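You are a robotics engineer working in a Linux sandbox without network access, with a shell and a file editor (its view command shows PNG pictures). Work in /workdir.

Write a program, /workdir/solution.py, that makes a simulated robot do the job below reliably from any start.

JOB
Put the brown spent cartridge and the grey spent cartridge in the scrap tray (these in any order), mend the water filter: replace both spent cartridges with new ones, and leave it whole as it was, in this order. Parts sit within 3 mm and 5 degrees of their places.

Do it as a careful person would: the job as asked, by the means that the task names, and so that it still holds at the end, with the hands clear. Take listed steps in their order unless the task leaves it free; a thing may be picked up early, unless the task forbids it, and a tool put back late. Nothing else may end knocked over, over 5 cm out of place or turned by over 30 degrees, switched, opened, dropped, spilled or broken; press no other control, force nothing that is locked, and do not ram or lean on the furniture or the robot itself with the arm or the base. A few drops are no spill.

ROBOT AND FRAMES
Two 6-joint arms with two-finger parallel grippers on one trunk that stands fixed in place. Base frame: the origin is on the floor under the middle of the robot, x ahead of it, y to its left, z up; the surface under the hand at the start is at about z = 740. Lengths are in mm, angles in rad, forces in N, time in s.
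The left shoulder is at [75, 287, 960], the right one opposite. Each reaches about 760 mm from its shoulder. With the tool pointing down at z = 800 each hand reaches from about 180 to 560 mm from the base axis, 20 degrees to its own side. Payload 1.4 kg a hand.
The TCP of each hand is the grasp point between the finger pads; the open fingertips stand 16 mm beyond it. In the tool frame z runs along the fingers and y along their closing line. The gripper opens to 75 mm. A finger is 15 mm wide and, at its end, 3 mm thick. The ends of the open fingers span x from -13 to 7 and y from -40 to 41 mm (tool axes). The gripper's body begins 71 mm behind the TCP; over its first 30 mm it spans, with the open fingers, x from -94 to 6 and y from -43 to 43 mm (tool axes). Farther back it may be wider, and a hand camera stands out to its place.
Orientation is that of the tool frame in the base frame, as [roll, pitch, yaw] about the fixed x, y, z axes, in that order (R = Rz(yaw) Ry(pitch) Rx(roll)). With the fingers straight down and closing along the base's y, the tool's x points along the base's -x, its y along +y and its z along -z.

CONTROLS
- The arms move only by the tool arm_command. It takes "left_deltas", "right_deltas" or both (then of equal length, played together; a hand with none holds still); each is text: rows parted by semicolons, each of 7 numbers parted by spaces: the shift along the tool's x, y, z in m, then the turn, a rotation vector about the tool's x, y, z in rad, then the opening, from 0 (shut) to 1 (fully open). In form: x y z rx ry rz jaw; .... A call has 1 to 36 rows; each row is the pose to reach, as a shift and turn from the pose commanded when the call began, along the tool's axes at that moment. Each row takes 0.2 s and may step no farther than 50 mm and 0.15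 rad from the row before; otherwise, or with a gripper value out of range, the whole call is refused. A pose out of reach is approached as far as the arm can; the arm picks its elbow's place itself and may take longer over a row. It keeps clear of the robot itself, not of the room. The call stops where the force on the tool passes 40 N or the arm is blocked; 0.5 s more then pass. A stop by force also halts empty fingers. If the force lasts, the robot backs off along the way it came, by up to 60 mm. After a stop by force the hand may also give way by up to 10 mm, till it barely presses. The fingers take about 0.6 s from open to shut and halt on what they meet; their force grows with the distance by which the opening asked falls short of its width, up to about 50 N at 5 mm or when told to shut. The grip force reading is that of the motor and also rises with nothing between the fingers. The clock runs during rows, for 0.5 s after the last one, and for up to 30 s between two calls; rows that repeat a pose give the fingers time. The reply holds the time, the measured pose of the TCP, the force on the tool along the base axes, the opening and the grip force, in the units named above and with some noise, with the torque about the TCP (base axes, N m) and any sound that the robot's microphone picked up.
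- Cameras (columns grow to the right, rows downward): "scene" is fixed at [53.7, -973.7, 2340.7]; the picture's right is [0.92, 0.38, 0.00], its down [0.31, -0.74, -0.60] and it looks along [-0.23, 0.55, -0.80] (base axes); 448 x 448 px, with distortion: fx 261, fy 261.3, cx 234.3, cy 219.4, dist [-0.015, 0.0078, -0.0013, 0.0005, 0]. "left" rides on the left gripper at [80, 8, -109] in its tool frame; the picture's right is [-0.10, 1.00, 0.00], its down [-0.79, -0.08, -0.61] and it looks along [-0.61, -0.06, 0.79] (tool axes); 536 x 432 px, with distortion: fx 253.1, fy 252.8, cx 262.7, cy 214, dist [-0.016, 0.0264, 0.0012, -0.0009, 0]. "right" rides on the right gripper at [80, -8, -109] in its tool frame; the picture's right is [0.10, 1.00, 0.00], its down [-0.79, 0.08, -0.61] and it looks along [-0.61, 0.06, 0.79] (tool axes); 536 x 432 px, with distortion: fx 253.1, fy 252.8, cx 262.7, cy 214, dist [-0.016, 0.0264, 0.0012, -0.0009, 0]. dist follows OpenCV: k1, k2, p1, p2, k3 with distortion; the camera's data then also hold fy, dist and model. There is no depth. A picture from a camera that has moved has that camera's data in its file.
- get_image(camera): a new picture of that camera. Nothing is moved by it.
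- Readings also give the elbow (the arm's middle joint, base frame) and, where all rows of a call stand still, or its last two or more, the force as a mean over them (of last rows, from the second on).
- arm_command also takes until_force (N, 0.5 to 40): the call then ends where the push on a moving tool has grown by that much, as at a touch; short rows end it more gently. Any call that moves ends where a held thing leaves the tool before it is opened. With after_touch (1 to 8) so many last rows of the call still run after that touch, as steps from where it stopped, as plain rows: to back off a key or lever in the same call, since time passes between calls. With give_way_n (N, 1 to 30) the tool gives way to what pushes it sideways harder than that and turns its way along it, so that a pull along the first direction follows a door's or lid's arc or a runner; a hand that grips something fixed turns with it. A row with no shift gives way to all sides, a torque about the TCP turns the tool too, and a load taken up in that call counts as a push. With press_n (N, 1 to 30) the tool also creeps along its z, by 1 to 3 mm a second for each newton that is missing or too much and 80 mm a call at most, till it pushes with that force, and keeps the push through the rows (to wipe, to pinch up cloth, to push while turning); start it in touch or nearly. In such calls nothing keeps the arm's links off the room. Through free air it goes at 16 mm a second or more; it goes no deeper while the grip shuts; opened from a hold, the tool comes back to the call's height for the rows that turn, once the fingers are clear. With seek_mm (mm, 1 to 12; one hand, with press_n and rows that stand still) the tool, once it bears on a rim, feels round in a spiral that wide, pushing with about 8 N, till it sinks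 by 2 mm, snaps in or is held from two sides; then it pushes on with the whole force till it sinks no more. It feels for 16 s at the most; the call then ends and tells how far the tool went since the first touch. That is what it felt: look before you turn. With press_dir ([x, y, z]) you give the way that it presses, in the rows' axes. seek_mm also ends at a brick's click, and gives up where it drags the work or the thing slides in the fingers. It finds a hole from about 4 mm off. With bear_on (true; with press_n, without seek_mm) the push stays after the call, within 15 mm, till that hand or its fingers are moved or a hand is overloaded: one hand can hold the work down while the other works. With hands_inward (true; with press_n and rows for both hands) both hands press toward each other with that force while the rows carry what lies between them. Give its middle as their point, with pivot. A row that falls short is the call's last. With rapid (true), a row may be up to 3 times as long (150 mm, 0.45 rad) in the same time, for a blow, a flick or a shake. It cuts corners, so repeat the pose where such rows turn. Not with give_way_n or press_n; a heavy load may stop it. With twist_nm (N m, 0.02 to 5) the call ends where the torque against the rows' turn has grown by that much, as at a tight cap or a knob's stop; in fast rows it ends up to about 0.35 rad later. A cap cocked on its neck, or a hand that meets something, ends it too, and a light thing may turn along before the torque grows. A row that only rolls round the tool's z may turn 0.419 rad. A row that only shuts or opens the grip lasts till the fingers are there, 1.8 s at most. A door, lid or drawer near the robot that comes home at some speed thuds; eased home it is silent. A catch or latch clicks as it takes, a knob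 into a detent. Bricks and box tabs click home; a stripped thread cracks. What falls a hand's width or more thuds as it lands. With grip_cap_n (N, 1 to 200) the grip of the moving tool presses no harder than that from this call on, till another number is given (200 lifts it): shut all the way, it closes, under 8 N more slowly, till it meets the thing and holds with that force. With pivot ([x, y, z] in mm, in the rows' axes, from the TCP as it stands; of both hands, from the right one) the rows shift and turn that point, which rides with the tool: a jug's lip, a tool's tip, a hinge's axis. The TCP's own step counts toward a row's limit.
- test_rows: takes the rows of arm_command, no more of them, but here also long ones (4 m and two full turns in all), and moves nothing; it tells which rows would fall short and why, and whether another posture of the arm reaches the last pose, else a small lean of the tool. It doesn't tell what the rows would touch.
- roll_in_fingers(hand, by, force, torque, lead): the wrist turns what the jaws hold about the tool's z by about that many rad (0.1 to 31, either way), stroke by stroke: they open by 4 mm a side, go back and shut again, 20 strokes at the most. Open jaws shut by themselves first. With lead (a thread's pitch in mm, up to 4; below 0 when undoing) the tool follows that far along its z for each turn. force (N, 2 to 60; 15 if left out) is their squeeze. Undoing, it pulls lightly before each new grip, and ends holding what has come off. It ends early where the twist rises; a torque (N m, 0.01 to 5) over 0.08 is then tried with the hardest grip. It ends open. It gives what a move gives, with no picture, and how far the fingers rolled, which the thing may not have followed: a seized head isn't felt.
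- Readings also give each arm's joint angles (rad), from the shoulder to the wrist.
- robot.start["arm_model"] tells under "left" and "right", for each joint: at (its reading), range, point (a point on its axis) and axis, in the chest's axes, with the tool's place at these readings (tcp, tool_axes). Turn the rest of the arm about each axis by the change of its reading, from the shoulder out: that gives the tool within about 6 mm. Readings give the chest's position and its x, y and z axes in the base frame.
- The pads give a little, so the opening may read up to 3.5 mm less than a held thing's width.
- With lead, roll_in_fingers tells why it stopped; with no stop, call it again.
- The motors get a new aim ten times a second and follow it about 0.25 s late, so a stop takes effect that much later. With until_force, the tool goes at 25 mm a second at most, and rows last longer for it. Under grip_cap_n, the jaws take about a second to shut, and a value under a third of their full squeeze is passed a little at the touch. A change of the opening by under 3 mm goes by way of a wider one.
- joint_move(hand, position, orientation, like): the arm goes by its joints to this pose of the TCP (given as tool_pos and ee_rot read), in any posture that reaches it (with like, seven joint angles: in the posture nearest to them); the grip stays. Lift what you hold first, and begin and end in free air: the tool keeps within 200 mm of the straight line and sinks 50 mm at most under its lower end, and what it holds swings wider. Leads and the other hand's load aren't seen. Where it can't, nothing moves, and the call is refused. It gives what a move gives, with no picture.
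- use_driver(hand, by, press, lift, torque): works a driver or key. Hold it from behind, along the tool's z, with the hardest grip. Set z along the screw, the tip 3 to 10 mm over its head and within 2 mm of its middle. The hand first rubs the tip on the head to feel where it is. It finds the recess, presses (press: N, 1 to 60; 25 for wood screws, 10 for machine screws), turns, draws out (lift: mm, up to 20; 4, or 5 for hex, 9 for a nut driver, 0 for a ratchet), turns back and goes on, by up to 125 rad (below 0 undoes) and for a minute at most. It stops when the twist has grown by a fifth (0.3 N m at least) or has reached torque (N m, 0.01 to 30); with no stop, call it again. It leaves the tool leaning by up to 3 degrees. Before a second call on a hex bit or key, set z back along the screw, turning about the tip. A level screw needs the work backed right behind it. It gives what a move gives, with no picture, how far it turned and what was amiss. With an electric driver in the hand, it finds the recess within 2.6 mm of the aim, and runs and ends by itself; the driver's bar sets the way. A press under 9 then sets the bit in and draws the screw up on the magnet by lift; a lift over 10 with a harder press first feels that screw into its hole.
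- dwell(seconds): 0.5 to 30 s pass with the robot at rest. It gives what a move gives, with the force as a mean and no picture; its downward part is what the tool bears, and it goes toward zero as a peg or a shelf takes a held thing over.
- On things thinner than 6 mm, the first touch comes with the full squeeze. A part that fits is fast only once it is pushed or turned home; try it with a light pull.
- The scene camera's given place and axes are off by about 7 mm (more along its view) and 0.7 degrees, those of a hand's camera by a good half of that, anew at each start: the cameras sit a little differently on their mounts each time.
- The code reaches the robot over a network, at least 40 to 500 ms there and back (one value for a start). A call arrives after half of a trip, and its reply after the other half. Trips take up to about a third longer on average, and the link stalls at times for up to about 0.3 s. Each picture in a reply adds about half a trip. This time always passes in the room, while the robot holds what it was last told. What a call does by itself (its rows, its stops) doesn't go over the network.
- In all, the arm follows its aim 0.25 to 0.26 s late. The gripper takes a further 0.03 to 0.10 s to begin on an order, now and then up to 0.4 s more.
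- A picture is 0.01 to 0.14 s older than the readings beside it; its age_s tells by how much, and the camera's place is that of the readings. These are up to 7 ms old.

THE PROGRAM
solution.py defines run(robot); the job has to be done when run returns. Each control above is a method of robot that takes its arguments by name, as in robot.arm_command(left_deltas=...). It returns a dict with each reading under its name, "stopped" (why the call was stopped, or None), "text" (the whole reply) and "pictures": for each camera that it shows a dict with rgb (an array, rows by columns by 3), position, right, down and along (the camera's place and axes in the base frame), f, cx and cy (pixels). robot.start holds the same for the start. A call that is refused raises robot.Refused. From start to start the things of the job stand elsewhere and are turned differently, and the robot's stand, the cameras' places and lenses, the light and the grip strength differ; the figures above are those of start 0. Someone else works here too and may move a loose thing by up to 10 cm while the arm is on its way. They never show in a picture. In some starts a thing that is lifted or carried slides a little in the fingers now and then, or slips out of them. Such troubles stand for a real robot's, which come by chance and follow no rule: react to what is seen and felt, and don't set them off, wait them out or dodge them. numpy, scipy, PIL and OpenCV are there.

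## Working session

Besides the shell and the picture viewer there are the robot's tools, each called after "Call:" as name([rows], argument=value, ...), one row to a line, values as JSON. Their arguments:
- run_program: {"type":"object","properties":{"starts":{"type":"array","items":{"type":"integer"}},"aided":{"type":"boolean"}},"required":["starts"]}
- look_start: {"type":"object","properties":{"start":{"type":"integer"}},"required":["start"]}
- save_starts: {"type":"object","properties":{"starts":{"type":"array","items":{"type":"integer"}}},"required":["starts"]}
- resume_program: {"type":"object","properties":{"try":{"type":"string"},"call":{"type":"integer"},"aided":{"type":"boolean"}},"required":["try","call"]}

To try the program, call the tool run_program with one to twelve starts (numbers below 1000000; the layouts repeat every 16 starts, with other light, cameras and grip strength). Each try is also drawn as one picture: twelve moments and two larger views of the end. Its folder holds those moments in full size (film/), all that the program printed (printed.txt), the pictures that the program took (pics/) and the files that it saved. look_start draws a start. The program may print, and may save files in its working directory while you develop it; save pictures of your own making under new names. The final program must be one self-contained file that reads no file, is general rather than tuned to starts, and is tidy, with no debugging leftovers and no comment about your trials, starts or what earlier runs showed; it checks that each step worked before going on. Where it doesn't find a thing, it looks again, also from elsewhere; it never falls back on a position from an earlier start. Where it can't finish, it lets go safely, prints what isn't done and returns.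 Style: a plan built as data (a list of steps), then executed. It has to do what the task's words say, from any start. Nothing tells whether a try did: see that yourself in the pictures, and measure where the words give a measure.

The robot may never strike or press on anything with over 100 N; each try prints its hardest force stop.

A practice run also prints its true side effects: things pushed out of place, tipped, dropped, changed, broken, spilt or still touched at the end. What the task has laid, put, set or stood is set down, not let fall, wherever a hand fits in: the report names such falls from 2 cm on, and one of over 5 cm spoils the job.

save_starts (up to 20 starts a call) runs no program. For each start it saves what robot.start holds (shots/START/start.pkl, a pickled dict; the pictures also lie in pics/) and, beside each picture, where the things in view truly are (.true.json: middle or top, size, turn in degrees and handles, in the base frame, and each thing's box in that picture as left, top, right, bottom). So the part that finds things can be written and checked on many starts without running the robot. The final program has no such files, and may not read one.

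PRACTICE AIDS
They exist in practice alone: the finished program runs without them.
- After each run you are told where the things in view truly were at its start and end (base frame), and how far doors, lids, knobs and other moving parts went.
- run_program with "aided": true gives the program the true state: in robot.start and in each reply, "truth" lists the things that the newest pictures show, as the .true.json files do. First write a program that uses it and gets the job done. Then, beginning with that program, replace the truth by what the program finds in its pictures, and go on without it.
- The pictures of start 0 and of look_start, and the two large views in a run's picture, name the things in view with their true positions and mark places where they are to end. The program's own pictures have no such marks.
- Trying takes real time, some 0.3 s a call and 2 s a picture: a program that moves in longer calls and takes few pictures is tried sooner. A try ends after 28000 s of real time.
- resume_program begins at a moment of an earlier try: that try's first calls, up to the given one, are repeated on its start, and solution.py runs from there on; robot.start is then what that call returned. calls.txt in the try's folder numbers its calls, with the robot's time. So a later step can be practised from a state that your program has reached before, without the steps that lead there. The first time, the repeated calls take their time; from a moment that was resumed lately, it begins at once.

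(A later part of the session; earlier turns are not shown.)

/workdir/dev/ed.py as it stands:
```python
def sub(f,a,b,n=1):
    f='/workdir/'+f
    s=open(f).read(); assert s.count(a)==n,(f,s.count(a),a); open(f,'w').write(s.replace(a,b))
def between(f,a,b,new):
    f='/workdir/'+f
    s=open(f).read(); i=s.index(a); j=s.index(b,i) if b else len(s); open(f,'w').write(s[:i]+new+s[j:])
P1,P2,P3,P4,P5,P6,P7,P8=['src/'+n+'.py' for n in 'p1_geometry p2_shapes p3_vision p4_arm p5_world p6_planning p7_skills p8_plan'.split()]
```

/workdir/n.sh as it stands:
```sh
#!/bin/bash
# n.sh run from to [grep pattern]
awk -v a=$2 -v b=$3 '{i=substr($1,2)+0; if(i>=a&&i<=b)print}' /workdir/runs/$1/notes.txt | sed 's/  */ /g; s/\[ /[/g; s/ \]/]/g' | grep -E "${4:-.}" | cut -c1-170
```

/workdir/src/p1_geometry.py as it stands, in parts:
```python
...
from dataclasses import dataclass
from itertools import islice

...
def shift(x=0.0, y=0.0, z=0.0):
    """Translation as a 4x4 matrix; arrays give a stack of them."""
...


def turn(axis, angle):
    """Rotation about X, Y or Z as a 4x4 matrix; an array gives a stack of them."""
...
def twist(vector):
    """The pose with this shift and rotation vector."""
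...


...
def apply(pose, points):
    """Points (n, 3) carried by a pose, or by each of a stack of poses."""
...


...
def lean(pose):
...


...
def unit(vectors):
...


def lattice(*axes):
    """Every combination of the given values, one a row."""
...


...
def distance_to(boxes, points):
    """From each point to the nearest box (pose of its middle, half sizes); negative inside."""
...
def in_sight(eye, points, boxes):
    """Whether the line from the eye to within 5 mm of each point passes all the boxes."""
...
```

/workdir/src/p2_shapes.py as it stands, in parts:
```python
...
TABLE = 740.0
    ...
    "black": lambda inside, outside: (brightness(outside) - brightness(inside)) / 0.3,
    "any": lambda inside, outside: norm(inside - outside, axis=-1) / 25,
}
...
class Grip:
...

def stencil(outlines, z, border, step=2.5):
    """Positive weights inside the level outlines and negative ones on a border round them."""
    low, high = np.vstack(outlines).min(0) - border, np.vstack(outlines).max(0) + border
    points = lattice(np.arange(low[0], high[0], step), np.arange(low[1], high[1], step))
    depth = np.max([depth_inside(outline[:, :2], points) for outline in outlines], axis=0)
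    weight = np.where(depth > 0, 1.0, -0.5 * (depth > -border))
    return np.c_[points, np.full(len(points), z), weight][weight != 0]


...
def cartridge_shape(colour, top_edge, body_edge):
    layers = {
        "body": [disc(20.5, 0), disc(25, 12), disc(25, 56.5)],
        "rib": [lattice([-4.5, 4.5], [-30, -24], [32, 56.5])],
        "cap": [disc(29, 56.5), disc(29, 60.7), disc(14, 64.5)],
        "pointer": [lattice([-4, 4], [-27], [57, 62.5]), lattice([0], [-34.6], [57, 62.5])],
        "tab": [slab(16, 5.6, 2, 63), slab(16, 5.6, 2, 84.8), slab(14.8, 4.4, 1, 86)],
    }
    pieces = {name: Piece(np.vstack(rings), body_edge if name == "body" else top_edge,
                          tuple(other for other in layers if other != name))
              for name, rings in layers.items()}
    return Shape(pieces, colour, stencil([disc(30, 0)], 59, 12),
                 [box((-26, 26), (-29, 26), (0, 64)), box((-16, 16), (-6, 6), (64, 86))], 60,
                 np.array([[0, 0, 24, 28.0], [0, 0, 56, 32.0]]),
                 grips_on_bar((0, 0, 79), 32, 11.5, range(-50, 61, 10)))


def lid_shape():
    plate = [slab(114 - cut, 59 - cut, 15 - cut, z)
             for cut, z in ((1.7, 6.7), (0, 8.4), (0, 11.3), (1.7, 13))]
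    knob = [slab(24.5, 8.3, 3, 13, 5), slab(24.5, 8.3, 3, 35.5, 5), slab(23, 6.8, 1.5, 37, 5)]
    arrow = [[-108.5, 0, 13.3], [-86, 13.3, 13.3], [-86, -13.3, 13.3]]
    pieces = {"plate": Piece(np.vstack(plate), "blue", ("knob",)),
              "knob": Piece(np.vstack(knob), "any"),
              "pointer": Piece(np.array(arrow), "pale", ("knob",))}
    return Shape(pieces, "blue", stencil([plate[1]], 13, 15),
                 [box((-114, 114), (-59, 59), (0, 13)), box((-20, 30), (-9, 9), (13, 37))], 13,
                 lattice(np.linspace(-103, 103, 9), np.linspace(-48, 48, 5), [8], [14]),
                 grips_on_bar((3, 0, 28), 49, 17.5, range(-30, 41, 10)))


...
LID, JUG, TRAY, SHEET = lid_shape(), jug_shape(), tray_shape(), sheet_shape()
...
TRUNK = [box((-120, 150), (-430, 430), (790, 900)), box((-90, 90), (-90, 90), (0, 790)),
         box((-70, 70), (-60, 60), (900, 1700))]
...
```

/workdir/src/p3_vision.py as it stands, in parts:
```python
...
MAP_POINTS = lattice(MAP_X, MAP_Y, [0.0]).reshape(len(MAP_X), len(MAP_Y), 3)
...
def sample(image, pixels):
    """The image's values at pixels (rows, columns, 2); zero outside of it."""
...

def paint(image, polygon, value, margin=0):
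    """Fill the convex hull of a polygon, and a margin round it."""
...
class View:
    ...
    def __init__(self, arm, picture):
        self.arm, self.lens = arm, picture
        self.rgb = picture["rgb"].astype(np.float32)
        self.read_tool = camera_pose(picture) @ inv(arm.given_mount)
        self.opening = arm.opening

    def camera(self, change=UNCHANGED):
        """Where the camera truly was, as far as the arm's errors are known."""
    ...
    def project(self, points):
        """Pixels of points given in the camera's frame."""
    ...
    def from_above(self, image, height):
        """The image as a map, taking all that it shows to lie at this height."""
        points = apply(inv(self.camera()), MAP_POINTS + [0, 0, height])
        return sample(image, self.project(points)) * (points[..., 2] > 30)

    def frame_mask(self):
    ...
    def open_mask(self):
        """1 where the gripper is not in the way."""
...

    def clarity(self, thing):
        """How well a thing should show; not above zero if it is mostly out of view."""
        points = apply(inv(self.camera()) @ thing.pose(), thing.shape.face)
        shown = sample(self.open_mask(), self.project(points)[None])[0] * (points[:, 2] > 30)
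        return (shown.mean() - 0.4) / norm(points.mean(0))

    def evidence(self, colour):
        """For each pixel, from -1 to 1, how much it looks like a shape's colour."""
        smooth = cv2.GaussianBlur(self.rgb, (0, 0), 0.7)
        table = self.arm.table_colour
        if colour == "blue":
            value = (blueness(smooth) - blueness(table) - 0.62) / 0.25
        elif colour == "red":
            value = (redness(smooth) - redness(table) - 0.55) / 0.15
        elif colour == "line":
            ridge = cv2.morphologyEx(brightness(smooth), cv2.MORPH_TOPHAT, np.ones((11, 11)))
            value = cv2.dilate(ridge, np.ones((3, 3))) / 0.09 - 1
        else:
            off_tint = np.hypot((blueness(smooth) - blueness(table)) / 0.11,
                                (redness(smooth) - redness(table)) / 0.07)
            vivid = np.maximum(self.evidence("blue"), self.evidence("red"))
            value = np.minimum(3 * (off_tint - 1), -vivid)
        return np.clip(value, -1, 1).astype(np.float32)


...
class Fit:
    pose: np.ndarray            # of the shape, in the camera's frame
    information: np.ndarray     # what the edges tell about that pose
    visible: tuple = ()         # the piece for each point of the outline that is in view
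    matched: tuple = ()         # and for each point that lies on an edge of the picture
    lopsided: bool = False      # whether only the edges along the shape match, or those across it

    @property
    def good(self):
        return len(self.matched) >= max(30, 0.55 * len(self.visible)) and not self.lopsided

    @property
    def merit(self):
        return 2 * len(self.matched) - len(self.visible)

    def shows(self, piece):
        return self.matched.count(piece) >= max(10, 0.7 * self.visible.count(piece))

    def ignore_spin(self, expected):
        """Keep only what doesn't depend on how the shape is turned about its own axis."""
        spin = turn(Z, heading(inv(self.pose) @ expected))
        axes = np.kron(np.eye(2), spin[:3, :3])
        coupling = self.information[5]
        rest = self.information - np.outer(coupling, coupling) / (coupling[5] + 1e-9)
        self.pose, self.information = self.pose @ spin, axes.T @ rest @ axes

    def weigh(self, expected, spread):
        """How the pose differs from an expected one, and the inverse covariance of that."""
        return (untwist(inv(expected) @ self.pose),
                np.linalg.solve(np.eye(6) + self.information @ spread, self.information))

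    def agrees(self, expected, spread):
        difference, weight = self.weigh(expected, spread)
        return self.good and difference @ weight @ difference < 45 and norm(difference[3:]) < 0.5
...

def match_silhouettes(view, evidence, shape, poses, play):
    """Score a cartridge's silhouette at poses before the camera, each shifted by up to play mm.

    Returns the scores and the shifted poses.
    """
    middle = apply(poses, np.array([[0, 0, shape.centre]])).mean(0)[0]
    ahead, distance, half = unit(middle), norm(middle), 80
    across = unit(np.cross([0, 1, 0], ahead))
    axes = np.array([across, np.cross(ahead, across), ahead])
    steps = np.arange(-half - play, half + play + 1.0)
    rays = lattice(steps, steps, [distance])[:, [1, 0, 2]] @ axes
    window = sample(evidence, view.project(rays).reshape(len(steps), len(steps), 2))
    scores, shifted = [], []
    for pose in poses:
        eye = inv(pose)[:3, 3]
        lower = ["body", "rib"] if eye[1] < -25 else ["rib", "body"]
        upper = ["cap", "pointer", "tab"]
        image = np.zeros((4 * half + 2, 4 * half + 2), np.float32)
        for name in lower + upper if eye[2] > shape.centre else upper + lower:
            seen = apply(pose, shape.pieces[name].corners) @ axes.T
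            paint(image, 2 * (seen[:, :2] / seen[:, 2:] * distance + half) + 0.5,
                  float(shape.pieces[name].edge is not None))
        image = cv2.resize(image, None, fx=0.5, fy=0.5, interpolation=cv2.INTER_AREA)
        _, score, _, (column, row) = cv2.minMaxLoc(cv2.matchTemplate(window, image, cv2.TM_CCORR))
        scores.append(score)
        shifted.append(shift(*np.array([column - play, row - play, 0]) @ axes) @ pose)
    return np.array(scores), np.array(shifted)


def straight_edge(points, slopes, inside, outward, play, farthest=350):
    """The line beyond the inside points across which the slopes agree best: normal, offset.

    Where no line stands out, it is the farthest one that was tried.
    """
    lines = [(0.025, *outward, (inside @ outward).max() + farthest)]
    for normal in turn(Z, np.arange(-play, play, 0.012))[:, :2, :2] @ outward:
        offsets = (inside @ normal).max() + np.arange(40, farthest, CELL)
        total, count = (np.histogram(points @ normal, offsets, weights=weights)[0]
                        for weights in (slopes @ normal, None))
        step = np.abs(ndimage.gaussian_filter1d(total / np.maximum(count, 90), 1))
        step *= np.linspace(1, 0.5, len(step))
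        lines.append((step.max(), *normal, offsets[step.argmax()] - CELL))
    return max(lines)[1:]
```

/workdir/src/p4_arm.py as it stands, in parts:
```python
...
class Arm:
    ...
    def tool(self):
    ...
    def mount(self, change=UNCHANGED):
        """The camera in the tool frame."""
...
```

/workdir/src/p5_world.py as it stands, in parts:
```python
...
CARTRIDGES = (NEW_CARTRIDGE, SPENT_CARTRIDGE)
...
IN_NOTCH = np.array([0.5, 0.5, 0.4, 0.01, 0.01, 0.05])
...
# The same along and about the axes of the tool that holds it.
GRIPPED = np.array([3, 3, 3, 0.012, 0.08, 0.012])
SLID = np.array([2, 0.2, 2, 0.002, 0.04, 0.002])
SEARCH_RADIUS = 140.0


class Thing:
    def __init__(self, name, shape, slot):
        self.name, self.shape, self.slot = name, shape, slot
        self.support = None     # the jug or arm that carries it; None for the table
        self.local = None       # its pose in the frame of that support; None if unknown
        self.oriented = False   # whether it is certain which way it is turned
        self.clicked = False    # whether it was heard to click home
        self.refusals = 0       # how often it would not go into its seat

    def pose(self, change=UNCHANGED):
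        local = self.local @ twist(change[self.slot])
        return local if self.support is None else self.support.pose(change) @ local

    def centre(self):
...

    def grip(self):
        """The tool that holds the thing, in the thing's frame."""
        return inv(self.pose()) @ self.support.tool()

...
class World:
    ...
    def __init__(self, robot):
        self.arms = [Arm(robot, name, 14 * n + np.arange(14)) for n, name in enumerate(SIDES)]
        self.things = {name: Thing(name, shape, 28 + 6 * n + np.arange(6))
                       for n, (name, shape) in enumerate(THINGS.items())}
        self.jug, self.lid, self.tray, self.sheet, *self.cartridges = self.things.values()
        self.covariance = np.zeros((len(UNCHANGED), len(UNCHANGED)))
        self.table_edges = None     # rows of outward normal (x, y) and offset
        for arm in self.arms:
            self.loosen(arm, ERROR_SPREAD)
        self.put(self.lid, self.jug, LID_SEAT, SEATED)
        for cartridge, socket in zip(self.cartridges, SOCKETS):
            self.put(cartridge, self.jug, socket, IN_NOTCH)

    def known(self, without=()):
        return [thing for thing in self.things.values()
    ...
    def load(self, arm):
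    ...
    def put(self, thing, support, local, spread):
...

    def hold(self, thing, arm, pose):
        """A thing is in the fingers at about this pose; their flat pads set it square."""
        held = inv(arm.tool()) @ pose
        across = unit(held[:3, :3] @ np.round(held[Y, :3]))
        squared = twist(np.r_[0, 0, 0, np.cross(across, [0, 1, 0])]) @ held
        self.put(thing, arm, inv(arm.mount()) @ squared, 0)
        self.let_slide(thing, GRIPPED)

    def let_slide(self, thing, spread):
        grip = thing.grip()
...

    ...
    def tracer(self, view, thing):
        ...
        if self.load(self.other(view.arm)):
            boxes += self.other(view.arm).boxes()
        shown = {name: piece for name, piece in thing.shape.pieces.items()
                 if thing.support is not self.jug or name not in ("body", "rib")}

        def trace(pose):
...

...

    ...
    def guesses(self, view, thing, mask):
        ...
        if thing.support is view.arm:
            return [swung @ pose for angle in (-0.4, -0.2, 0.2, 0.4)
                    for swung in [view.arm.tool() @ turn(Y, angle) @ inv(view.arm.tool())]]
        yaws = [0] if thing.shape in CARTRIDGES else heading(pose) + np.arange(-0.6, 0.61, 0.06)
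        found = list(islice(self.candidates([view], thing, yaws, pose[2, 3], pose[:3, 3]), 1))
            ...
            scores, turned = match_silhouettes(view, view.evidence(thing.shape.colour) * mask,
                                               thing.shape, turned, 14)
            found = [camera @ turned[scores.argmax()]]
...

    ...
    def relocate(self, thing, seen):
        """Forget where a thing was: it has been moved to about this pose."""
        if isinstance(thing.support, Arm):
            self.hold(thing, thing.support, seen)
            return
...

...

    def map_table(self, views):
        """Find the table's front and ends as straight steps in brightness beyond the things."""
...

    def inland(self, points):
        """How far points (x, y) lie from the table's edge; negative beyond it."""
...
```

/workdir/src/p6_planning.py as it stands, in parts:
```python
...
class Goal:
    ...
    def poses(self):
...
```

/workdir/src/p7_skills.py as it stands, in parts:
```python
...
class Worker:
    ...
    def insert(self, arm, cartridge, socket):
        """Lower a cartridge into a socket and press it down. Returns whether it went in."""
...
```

```bash
cd /workdir; ./n.sh 029_start19 74 90 'rear|PICK|TROUBLE'; echo; ./n.sh 029_start20 90 200 'PICK|PLACE|TROUBLE|RELOC|LOCATE' | uniq | head -24; echo;  ./n.sh 029_start21 170 230 'PICK|TROUBLE|stroke|HEARD|jug'; echo; ./n.sh 029_start23 95 120 'first|PICK|TROUBLE|HEARD|glide'
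```

```text
[75] see r 51/79 d283 x0 o1 rear spent [496.2 -90.2 828.3] -41.4 lean 0.1 | err [0.2 -8.2 0.3] -1.4 tilt 0
[75] PICK right rear spent cartridge w32 tilt 40 head -90 t=147.9
[78] see r 39/57 d213 x1 o1 rear spent [496.2 -90.4 828.2] -41.5 lean 0.2 | err [0.2 -8.4 0.2] -1.5 tilt 0
[81] see r NO rear spent [496.3 -90.4 828.2] -41.5 lean 0.2 | err [0.3 -8.4 0.2] -1.5 tilt 0
[85] see r NO rear spent [492.1 -92.7 938.2] -41.6 lean 1.7 | err [1.1 -8.7 0.2] -1.6 tilt 2
[85] TROUBLE the rear spent cartridge is not in the hand as it should be

[98] RELOCATED lid [678.3 -217. 757.1] -160.3 lean 0.3 | err [-2.7 26. -0.9] 178.7 tilt 0
[104] RELOCATED lid [671.5 -224. 757.2] 23.5 lean 0.3 | err [-9.5 19. -0.8] 2.5 tilt 0
[104] RELOCATED first new c [468.5 153. 782.7] -38.3 lean 0.1 | err [-18.5 10. -0.3] 1.7 tilt 0
[104] PICK left first new cartridge w12 tilt 20 head 180 t=226.5
[114] PLACE left first new cartridge jug
[129] LOCATE second new cartridge
[138] RELOCATED second new [634.5 -42.5 782.2] 55.9 lean 0.1 | err [-9.5 15.5 -0.8] 0.9 tilt 0
[138] PICK left second new cartridge w34 tilt 50 head 107 t=293.1
[150] PLACE left second new cartridge None
[159] PICK right second new cartridge w12 tilt 30 head 180 t=336.8
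[162] TROUBLE the second new cartridge is not where it was
[162] PICK right second new cartridge w12 tilt 30 head 180 t=350.1
[170] PLACE right second new cartridge jug
[186] LOCATE lid
[188] PICK right lid w18 tilt 40 head 180 t=394.1
[191] RELOCATED lid [712. -274.6 756.6] 23.7 lean 0.6 | err [-3. 18.4 -1.4] 1.7 tilt 0
[191] TROUBLE the lid is not where it was
[191] LOCATE lid
[193] TROUBLE no hand can take the lid there
[193] TROUBLE gave up

[172] stroke [-1.3 -0.5 -2.9] [-0.3 0.3 0.3] F [-1.6 -0.1 9.8] 
[176] see r 353/514 d224 x2 o1 jug [453.7 -67. 810.6] -49.9 lean 0.4 | err [0.7 -9. -0.4] -1.9 tilt 0
[178] see r 475/503 d327 x1 o1 jug [453.2 -66.4 810.6] -49.8 lean 0.4 | err [0.2 -8.4 -0.4] -1.8 tilt 0
[181] PICK left lid w18 tilt 30 head 180 t=332.4
[191] PLACE left lid jug
[193] see l NO jug [453.1 -67.2 810.7] -49.8 lean 0.5 | err [0.1 -9.2 -0.3] -1.8 tilt 0
[193] LOCATE jug
[195] see r 137/244 d407 x1 o1 jug [453.3 -67.3 810.7] -49.8 lean 0.5 | err [0.3 -9.3 -0.3] -1.8 tilt 0
[200] stroke [-4.9 -4.9 9.2] [-4.5 2.7 0.1] F [0.8 -0.3 3.3] 
[201] stroke [-4.5 4.1 8.5] [-3.3 2.7 0.8] F [-3. -2.6 2.6] 
[202] stroke [-5.5 4.3 5.3] [0.1 3.2 0.6] F [0.6 -4. 5.8] 
[203] stroke [-1.6 -0.7 6.4] [-0.4 2.9 0.1] F [-9.1 9.1 2.6] 
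[204] stroke [-1. -1. 4.7] [-0.1 -0. 0.2] F [-1.5 2.5 10.6] 
[205] stroke [-6. 0.2 1.5] [0.1 1.2 0.2] F [-4. 3.4 16.3] 
[206] TROUBLE the lid did not go home
[206] PLACE left lid jug
[209] see l NO jug [453.1 -67. 810.7] -49.8 lean 0.5 | err [-0.9 -9. -0.3] -1.8 tilt 0
[209] LOCATE jug
[211] see r 135/244 d408 x0 o1 jug [454.1 -66.7 810.7] -49.6 lean 0.5 | err [0.1 -8.7 -0.3] -1.6 tilt 0
[215] stroke [-7.6 4.3 9.9] [4.2 2.6 -0.1] F [3.1 -2.6 3.4] 
[216] stroke [-7.1 -4.3 9.3] [3. 2.6 -0.8] F [1.9 4.1 1.1] 
[217] stroke [-8.3 -4.9 6.] [-0. 2.8 -0.5] F [3.3 1.5 3.3] 
[218] stroke [1.8 -2.2 5.2] [0.1 2. -0.2] F [-6.7 6.9 1.1] 
[219] HEARD snap STOPPED None
[219] stroke [2.2 -2.1 0.9] [-0. -0.8 -0.2] F [-3.2 4. 6.7] 
[220] stroke [-2.5 -1.3 -2.] [0.3 0.5 -0.2] F [-1.7 1.9 14.6] 

[95] glide r [285.7 243.3 882.7] miss [-0.1 -1.6 -6.3] [-0.5 0.1 0.1] F [-0.8 -1.2 -0.6] w 61.3
[96] LOCATE first new cartridge
[98] see r 66/78 d321 x2 o0 first new c [487.7 108.5 782.9] -0.0 lean 0.0 | err [-4.3 16.5 -0.1] 19.0 tilt 0
[100] see r 91/105 d269 x1 o1 first new c [486.8 108.6 782.9] -17.5 lean 0.0 | err [-5.2 16.6 -0.1] 1.5 tilt 0
[100] PICK left first new cartridge w12 tilt 40 head 180 t=163.6
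[104] see l 120/123 d213 x0 o1 first new c [486.9 108.5 782.8] -17.4 lean 0.0 | err [-5.1 16.5 -0.2] 1.6 tilt 0
[105] glide l [484.1 112.5 847.4] miss [2.5 1.5 3.9] [-0.3 -0.2 -0.1] F [-0.3 0.4 0.5] w 41.3
[106] glide l [484.1 112.5 847.4] miss [0.9 0.5 0.8] [0.1 -0.2 -0.1] F [1.2 -0.1 1.6] w 41.3
[107] see l 123/127 d191 x0 o1 first new c [486.9 108.4 782.8] -17.5 lean 0.0 | err [-5.1 16.4 -0.2] 1.5 tilt 0
[108] glide l [484.1 112.4 823.4] miss [0.4 0.1 0.7] [0. -0.3 -0.2] F [0.1 -0.9 1.1] w 41.3
[110] glide l [483.5 112.8 873.2] miss [-5.9 3.3 -10.7] [0.7 1.6 0.1] F [-0.5 -0.6 -2.1] w 11.5
[111] see l 75/80 d175 x0 o1 first new c [480.1 112.1 822.3] -17.3 lean 1.4 | err [-3.9 17.1 0.3] 1.7 tilt 2
[111] PLACE left first new cartridge jug
[112] HEARD None STOPPED stopped in row 8 (left hand): the held thing left the tool; the commanded pose is now the measured one
[112] TROUBLE stopped in row 8 (left hand): the held thing left the tool; the commanded pose is now the measured one
```

```bash
cd /workdir/dev; cat pic.py; python3 - <<'E'
import pickle,cv2,numpy as np
a=[]
for run,idx in (('029_start19',[75,85]),('029_start20',[98,104]),('029_start23',[113,114])):
    L=pickle.load(open(f'../runs/{run}/log.pkl','rb'))
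    for i in idx: a.append(list(L[i][2]['pictures'].values())[0]['rgb'][::-1,::-1,::-1])
cv2.imwrite('m.png',np.vstack([np.hstack(a[:3]),np.hstack(a[3:])]))
E
```

```text
# pic.py run cols scale idx... : show logged pictures by log index (upright)
from replay import *
L=Replay(sys.argv[1]).log;a=[]
for i in map(int,sys.argv[4:]):
    im=list(L[i][2]['pictures'].values())[0]['rgb'][:300,:,::-1][::-1,::-1];k=float(sys.argv[3])
    im=cv2.resize(im,None,fx=k,fy=k,interpolation=cv2.INTER_CUBIC if k>1 else cv2.INTER_AREA);cv2.putText(im,str(i),(3,14),0,.5,(0,255,255));a.append(im)
mont(a,int(sys.argv[2]))
```

View /workdir/dev/m.png

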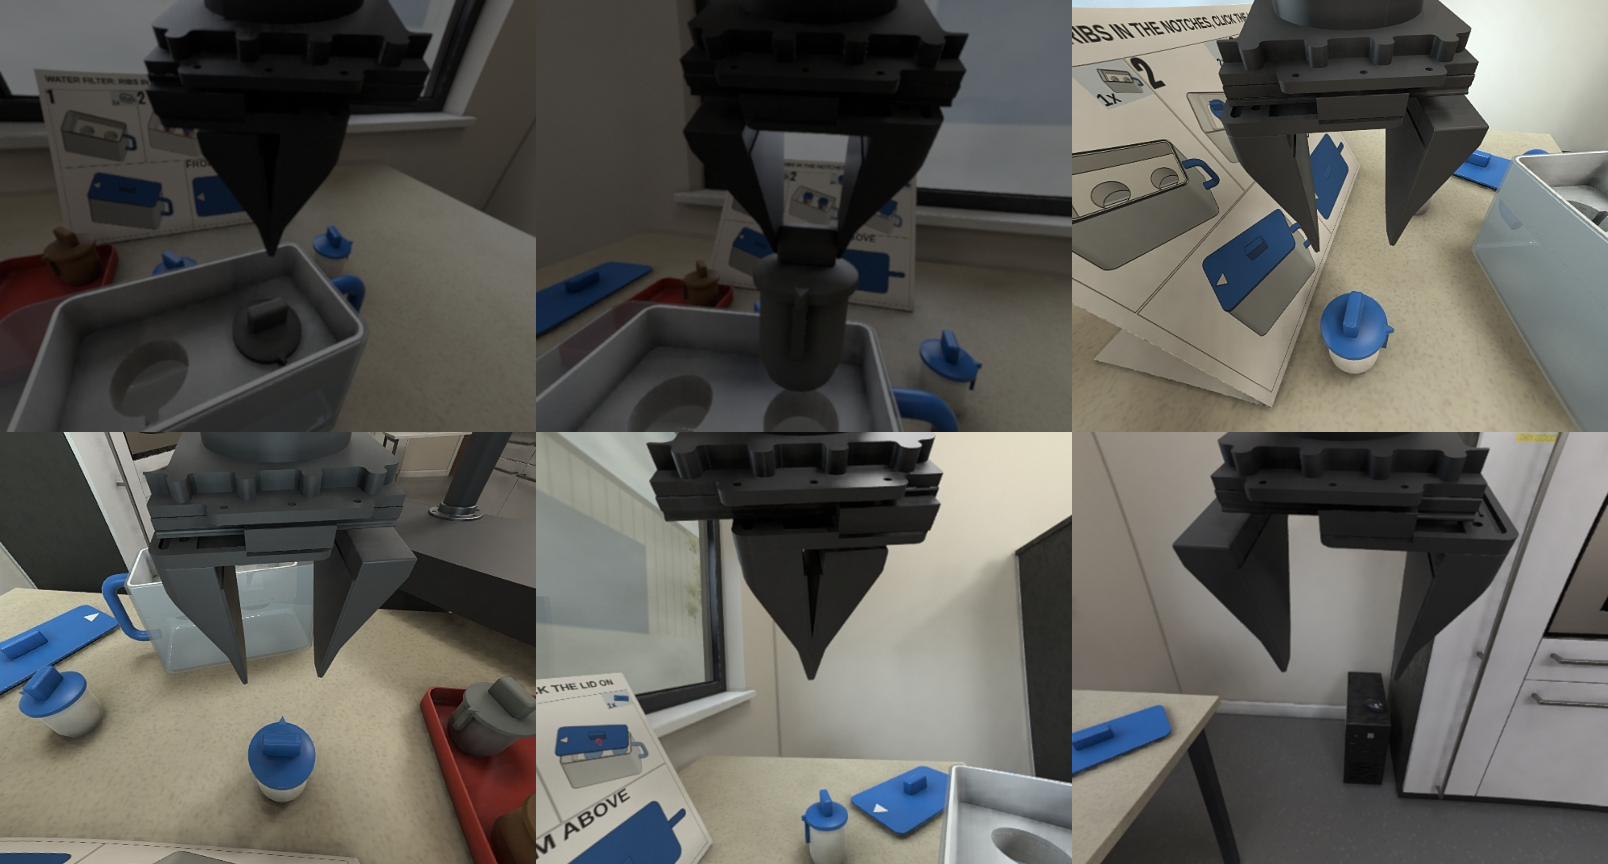

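```bash
cd /workdir/dev; python3 - <<'E'
import pickle,cv2,numpy as np,glob,re
a={}
for f in sorted(glob.glob('../runs/0[12]*/log.pkl')):
    m=re.search(r'(\d+)_start(\d+)',f); s=int(m[2])
    if s%16 in a or not (m[1] in('011','029','028','012')): continue
    L=pickle.load(open(f,'rb'))
    ims=[list(r['pictures'].values())[0]['rgb'] for n,k,r in L if n=='get_image']
    im=cv2.resize(ims[2][::-1,::-1,::-1],None,fx=.5,fy=.5,interpolation=cv2.INTER_AREA); cv2.putText(im,str(s),(3,14),0,.5,(0,255,255)); a[s%16]=im
a=[a[k] for k in sorted(a)]
while len(a)%5:a.append(a[0]*0)
cv2.imwrite('m.png',np.vstack([np.hstack(a[i:i+5]) for i in range(0,len(a),5)]))
E
cd ..; ./n.sh 029_start20 150 163 'second|PICK|TROUBLE'; grep -B12 -A3 'TROUBLE' runs/029_start22/notes.txt | grep -E 'first|PICK|TROUB' | cut -c1-160
```

```text
[150] see l 67/73 d172 x1 o1 second new [633.6 -42.7 825.] 73.0 lean 0.9 | err [-4.4 12.3 -1.] 18.0 tilt 1
[150] PLACE left second new cartridge None
[152] see l 45/49 d172 x0 o1 second new [422.9 100.4 826.1] 0.4 lean 1.7 | err [-15.1 9.4 2.1] 17.4 tilt 3
[159] see l 97/104 d196 x2 o1 second new [429.6 95.6 783.3] -0.0 lean 0.0 | err [-15.4 9.6 0.3] 18.0 tilt 0
[159] PICK right second new cartridge w12 tilt 30 head 180 t=336.8
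[162] see r 112/121 d225 x10 o1 second new [429.7 96.5 783.4] -15.6 lean 0.1 | err [-15.3 10.5 0.4] 2.4 tilt 0
[162] TROUBLE the second new cartridge is not where it was
[162] PICK right second new cartridge w12 tilt 30 head 180 t=350.1
[97]   RELOCATED first new c [454.5  43.7 783.4] 50.0 lean 0.2 | err [-18.5  -9.3   0.4] -1.0 tilt 0
[97]     see l 77/77 d286 x0 o1 first new c [454.5  43.7 783.5] 50.1 lean 0.2 | err [-18.5  -9.3   0.5] -0.9 tilt 0
[97] PICK right first new cartridge w12 tilt 20 head 180 t=199.1
[101]   RELOCATED first new c [529.5  20.9 783.5] 49.7 lean 0.2 | err [-20.5  -5.1   0.5] -0.3 tilt 0
[101]     see r 85/86 d270 x5 o1 first new c [528.6  20.6 782.9] 49.4 lean 0.2 | err [-21.4  -5.4  -0.1] -0.6 tilt 0
[101] TROUBLE the first new cartridge is not where it was
[101] PICK right first new cartridge w20 tilt 40 head 163 t=214.4
[104]     see r 104/107 d218 x6 o1 first new c [529.8  18.8 782.6] 49.2 lean 0.3 | err [-20.2  -7.2  -0.4] -0.8 tilt 0
```

View /workdir/dev/m.png

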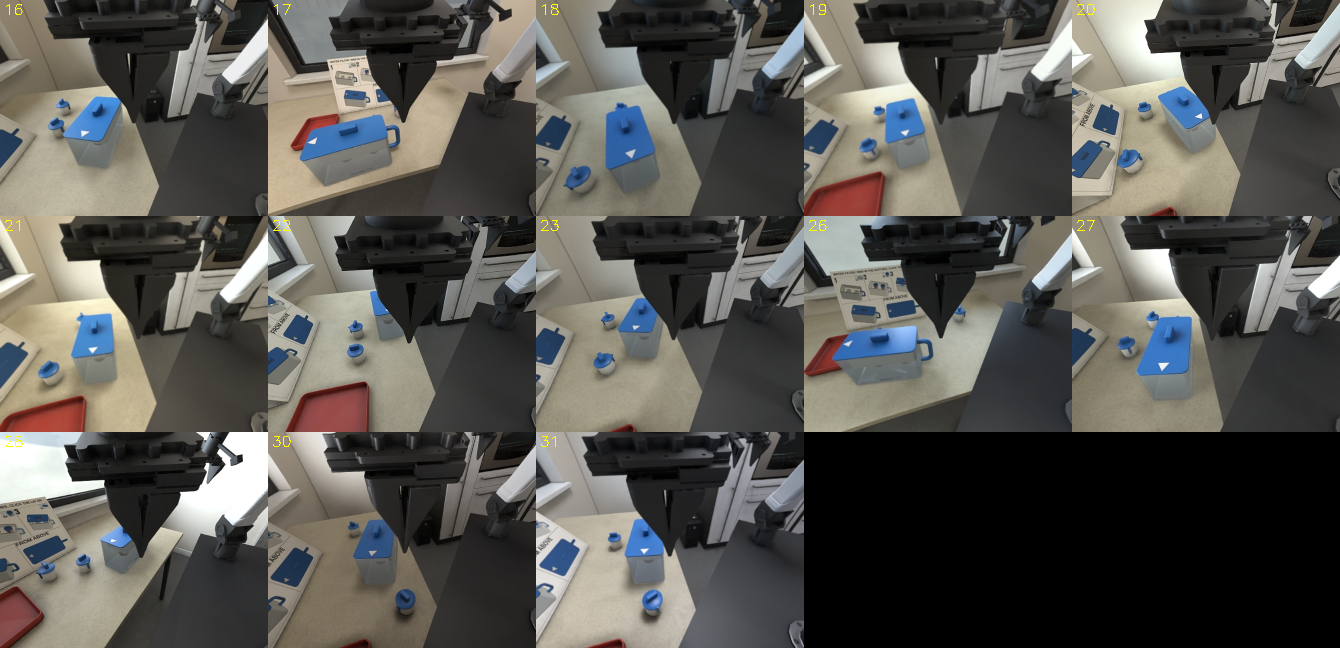

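```bash
cd /workdir/dev; python3 - <<'E'
from ed import *
# ---- shapes
sub(P2,'''norm(inside - outside, axis=-1) / 25,''','''norm(np.log((inside + 20) / (outside + 20)), axis=-1) / 0.16,''')
sub(P2,'''[lattice([-4.5, 4.5], [-30, -24], [32, 56.5])]''','''[lattice([-4.5, 4.5], [-30, -24], [32, 56.5])]''')
sub(P2,'''49, 17.5, range(-30, 41, 10)))''','''49, 17.5, range(-30, 51, 10)))''')
sub(P2,'''def stencil(outlines''','''def grips_on_body(roll):
    """Grips round a cartridge that lies on its side, with this direction of its own downward."""
    return [Grip(shift(z=30) @ turn(Z, roll) @ turn(Y, np.pi - tilt) @ turn(Z, flip), 52, 1.0)
            for tilt, flip in lattice(np.radians([45, 50, 60, 75, 90, 105, 120, 135]), [0, np.pi])]


def stencil(outlines''')
# ---- vision
sub(P3,'''        self.rgb = picture["rgb"].astype(np.float32)
''','''        gain = np.clip(150 / (np.percentile(picture["rgb"], 85) + 1), 1, 2.5)
        self.rgb = (gain * picture["rgb"]).astype(np.float32)
''')
between(P3,'''    def clarity(''','''    def evidence(''','''    def at(self, image, points):
        """The image's values at points of the base frame; zero where they are out of view."""
        points = apply(inv(self.camera()), points)
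        return sample(image, self.project(points)) * (points[..., 2] > 30)

    def share(self, thing):
        """How much of a thing is in view, from 0 to 1."""
        return self.at(self.open_mask(), apply(thing.pose(), thing.shape.face)[None]).mean()

    def clarity(self, thing):
        """How well a thing should show; not above zero if it is mostly out of view."""
        return (self.share(thing) - 0.4) / norm(thing.centre() - self.camera()[:3, 3])

''')
sub(P3,'''        points = apply(inv(self.camera()), MAP_POINTS + [0, 0, height])
        return sample(image, self.project(points)) * (points[..., 2] > 30)
''','''        return self.at(image, MAP_POINTS + [0, 0, height])
''')
between(P3,'def match_silhouettes(','def straight_edge','''def match_silhouettes(view, evidence, shape, poses, play):
    """Score a part's silhouette at poses before the camera, each shifted by up to play cells.

    A cell is 1/36 of the part's radius. Returns the scores and the shifted poses.
    """
    middle = apply(poses, np.array([[0, 0, shape.centre]])).mean(0)[0]
    ahead, distance, half = unit(middle), norm(middle) * 36 / shape.radius, 44
    across = unit(np.cross([0, 1, 0], ahead))
    axes = np.array([across, np.cross(ahead, across), ahead])
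    steps = np.arange(-half - play, half + play + 1.0)
    rays = lattice(steps, steps, [distance])[:, [1, 0, 2]] @ axes
    window = sample(evidence, view.project(rays).reshape(len(steps), len(steps), 2))
    scores, shifted = [], []
    for pose in poses:
        image = np.zeros((4 * half + 2, 4 * half + 2), np.float32)
        for piece in shape.from_back_to_front(inv(pose)[:3, 3]):
            seen = apply(pose, piece.corners) @ axes.T
            paint(image, 2 * (seen[:, :2] / seen[:, 2:] * distance + half) + 0.5,
                  float(piece.edge not in (None, "pale")))
        image = cv2.resize(image, None, fx=0.5, fy=0.5, interpolation=cv2.INTER_AREA)
        _, score, _, (column, row) = cv2.minMaxLoc(cv2.matchTemplate(window, image, cv2.TM_CCORR))
        scores.append(score)
        shifted.append(shift(*shape.radius / 36 * ([column - play, row - play, 0] @ axes)) @ pose)
    return np.array(scores), np.array(shifted)


def crossing(eyes, points):
    """The point nearest to the lines from the eyes through the points."""
    ways = unit(points - eyes)
    weights = 1.001 * np.eye(3) - ways[:, :, None] * ways[:, None]
    return np.linalg.solve(weights.sum(0), np.einsum("nij,nj->i", weights, points))


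''')
sub(P2,'''    @property
    def marks(self):''','''    @property
    def radius(self):
        return max(norm(piece.corners - [0, 0, self.centre], axis=1).max()
                   for piece in self.pieces.values())

    def from_back_to_front(self, eye):
        """The pieces, which are listed from the bottom up, as they hide each other from an eye."""
        names = list(self.pieces)[::1 if eye[2] > self.centre else -1]
        if "rib" in names:
            names.remove("rib")
            names.insert(names.index("body") + (eye[1] < -25), "rib")
        return [self.pieces[name] for name in names]

    @property
    def marks(self):''')
sub(P2,'''    @property
    def radius''','''    @cached_property
    def radius''')
sub(P1,'''from itertools''','''from functools import cached_property
from itertools''')
# ---- world
sub(P5,'''GRIPPED = np.array([3, 3, 3, 0.012, 0.08, 0.012])''','''GRIPPED = np.array([3, 3, 3, 0.015, 0.08, 0.015])''')
sub(P5,'''SEARCH_RADIUS = 140.0
''','''SEARCH_RADIUS = 140.0
ON_ITS_SIDE = shift(z=24) @ turn(Y, 1.48)   # a cartridge, with its x axis downward


def attitudes(shape):
    """The ways in which a part may be turned after a fall."""
    if shape is LID:
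        leans, way, spin = np.radians(lattice([6, 20, 40], range(0, 360, 45), range(0, 360, 10))).T
    else:
        leans, way, spin = np.radians(np.vstack([
            lattice([0], [0], range(0, 360, 10)),
            lattice([25, 55], range(0, 360, 30), range(0, 360, 30)),
            lattice([85, 110], range(0, 360, 15), range(0, 360, 30))])).T
    return turn(Z, way) @ turn(Y, leans) @ turn(Z, spin)
''')
sub(P5,'''    def grip(self):
''','''    @property
    def held(self):
        return isinstance(self.support, Arm)

    @property
    def lying(self):
        return self.shape in CARTRIDGES and lean(self.pose()) > 0.9

    def roll(self):
        """The direction round its own axis that points downward."""
        x, y = -self.pose()[2, :2]
        return np.arctan2(y, x)

    def grips(self):
        """The ways in which the thing can be taken as it now stands or lies."""
        return [*self.shape.grips * self.oriented, *grips_on_body(self.roll()) * self.lying]

    def grip(self):
''')
sub(P5,'''lean(self.pose()) > 0.9''','''bool(lean(self.pose()) > 0.9)''')
sub(P5,'''            self.put(cartridge, self.jug, socket, IN_NOTCH)
''','''            self.put(cartridge, self.jug, socket, IN_NOTCH)
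            cartridge.oriented = True
''')
between(P5,'''    def hold(self''','''    def let_slide''','''    def hold(self, thing, arm, pose):
        """A thing is in the fingers at about this pose. Held by its flats, it is set square."""
        held = inv(arm.tool()) @ pose
        if arm.opening < 22 and abs(held[Y, Y]) > 0.85:
            held = twist(np.r_[0, 0, 0, np.cross(held[:3, Y], [0, np.sign(held[Y, Y]), 0])]) @ held
        self.put(thing, arm, inv(arm.mount()) @ held, 0)
        self.let_slide(thing, GRIPPED)

''')
sub(P5,'''        shown = {name: piece for name, piece in thing.shape.pieces.items()
                 if thing.support is not self.jug or name not in ("body", "rib")}
''','''        sunk = thing.support is self.jug and thing.local[2, 3] < 60
        shown = {name: piece for name, piece in thing.shape.pieces.items()
                 if not (sunk and name in ("body", "rib"))}
''')
sub(P5,'''            return [swung @ pose for angle in (-0.4, -0.2, 0.2, 0.4)
                    for swung in [view.arm.tool() @ turn(Y, angle) @ inv(view.arm.tool())]]
''','''            drop, swing = lattice([0, -7], [-0.4, -0.2, 0, 0.2, 0.4]).T
            return list(shift(z=drop) @ view.arm.tool() @ turn(Y, swing) @ inv(thing.grip()))
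''')
sub(P5,'''thing.shape, turned, 14)''','''thing.shape, turned, 8)''')
sub(P5,'''        if isinstance(thing.support, Arm):
            self.hold''','''        if thing.held:
            self.hold''')
sub(P5,'''    def map_table(self''','''    def patches(self, views, thing):
        """Points over the table at which the views agree on a thing's colour, the best first."""
        boxes, masks = self.boxes(without=[thing]) + TRUNK, [self.mask(view, thing) for view in views]
        points = np.vstack([MAP_POINTS + [0, 0, TABLE + z] for z in range(15, 180, 20)])
        votes, voters = np.moveaxis([[view.at(view.evidence(thing.shape.colour) * mask, points),
                                      view.at(mask, points)] for view, mask in zip(views, masks)], 1, 0)
        likely = ((votes > 0).sum(0) >= 2) & (self.inland(points[..., :2]) > 0)
        likely[likely] = (points[likely][:, 2] < TABLE + 80) | (distance_to(boxes, points[likely]) < 50)
        clear = np.array([in_sight(view.camera()[:3, 3], points[likely], boxes) for view in views])
        scores = np.zeros(likely.shape)
        scores[likely] = (clear * votes[:, likely]).sum(0) / ((clear * voters[:, likely]).sum(0) + 2)
        scores = ndimage.gaussian_filter(np.maximum(scores, 0), 2)
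        while scores.max() > 0.05:
            best = points[np.unravel_index(scores.argmax(), scores.shape)]
            yield best
            scores[norm(points - best, axis=-1) < 70] = 0

    def make_out(self, views, thing, point):
        """Make out how a thing lies near a point, any way up. Returns whether it is there."""
        shape, cameras = thing.shape, np.array([view.camera() for view in views])
        turned = attitudes(shape) @ shift(z=-shape.centre)
        masks = [self.mask(view, thing) for view in views]
        scores, shifted = map(np.array, zip(*[
            match_silhouettes(view, view.evidence(shape.colour) * mask, shape,
                              inv(view.camera()) @ shift(*point) @ turned, 24)
            for view, mask in zip(views, masks)]))
        scores, options = scores.sum(0), []
        for _ in range(12):
            best = scores.argmax()
            scores[norm((turned - turned[best])[:, :3, :3], axis=(1, 2)) < 0.6] = -np.inf
            middles = (cameras @ shifted[:, best] @ [0, 0, shape.centre, 1])[:, :3]
            pose = shift(*crossing(cameras[:, :3, 3], middles)) @ turned[best]
            trial = deepcopy(self, {id(arm.robot): arm.robot for arm in self.arms})
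            options.append(pose)
        return False

    def map_table(self''')
E
```

```text
(no output)
```

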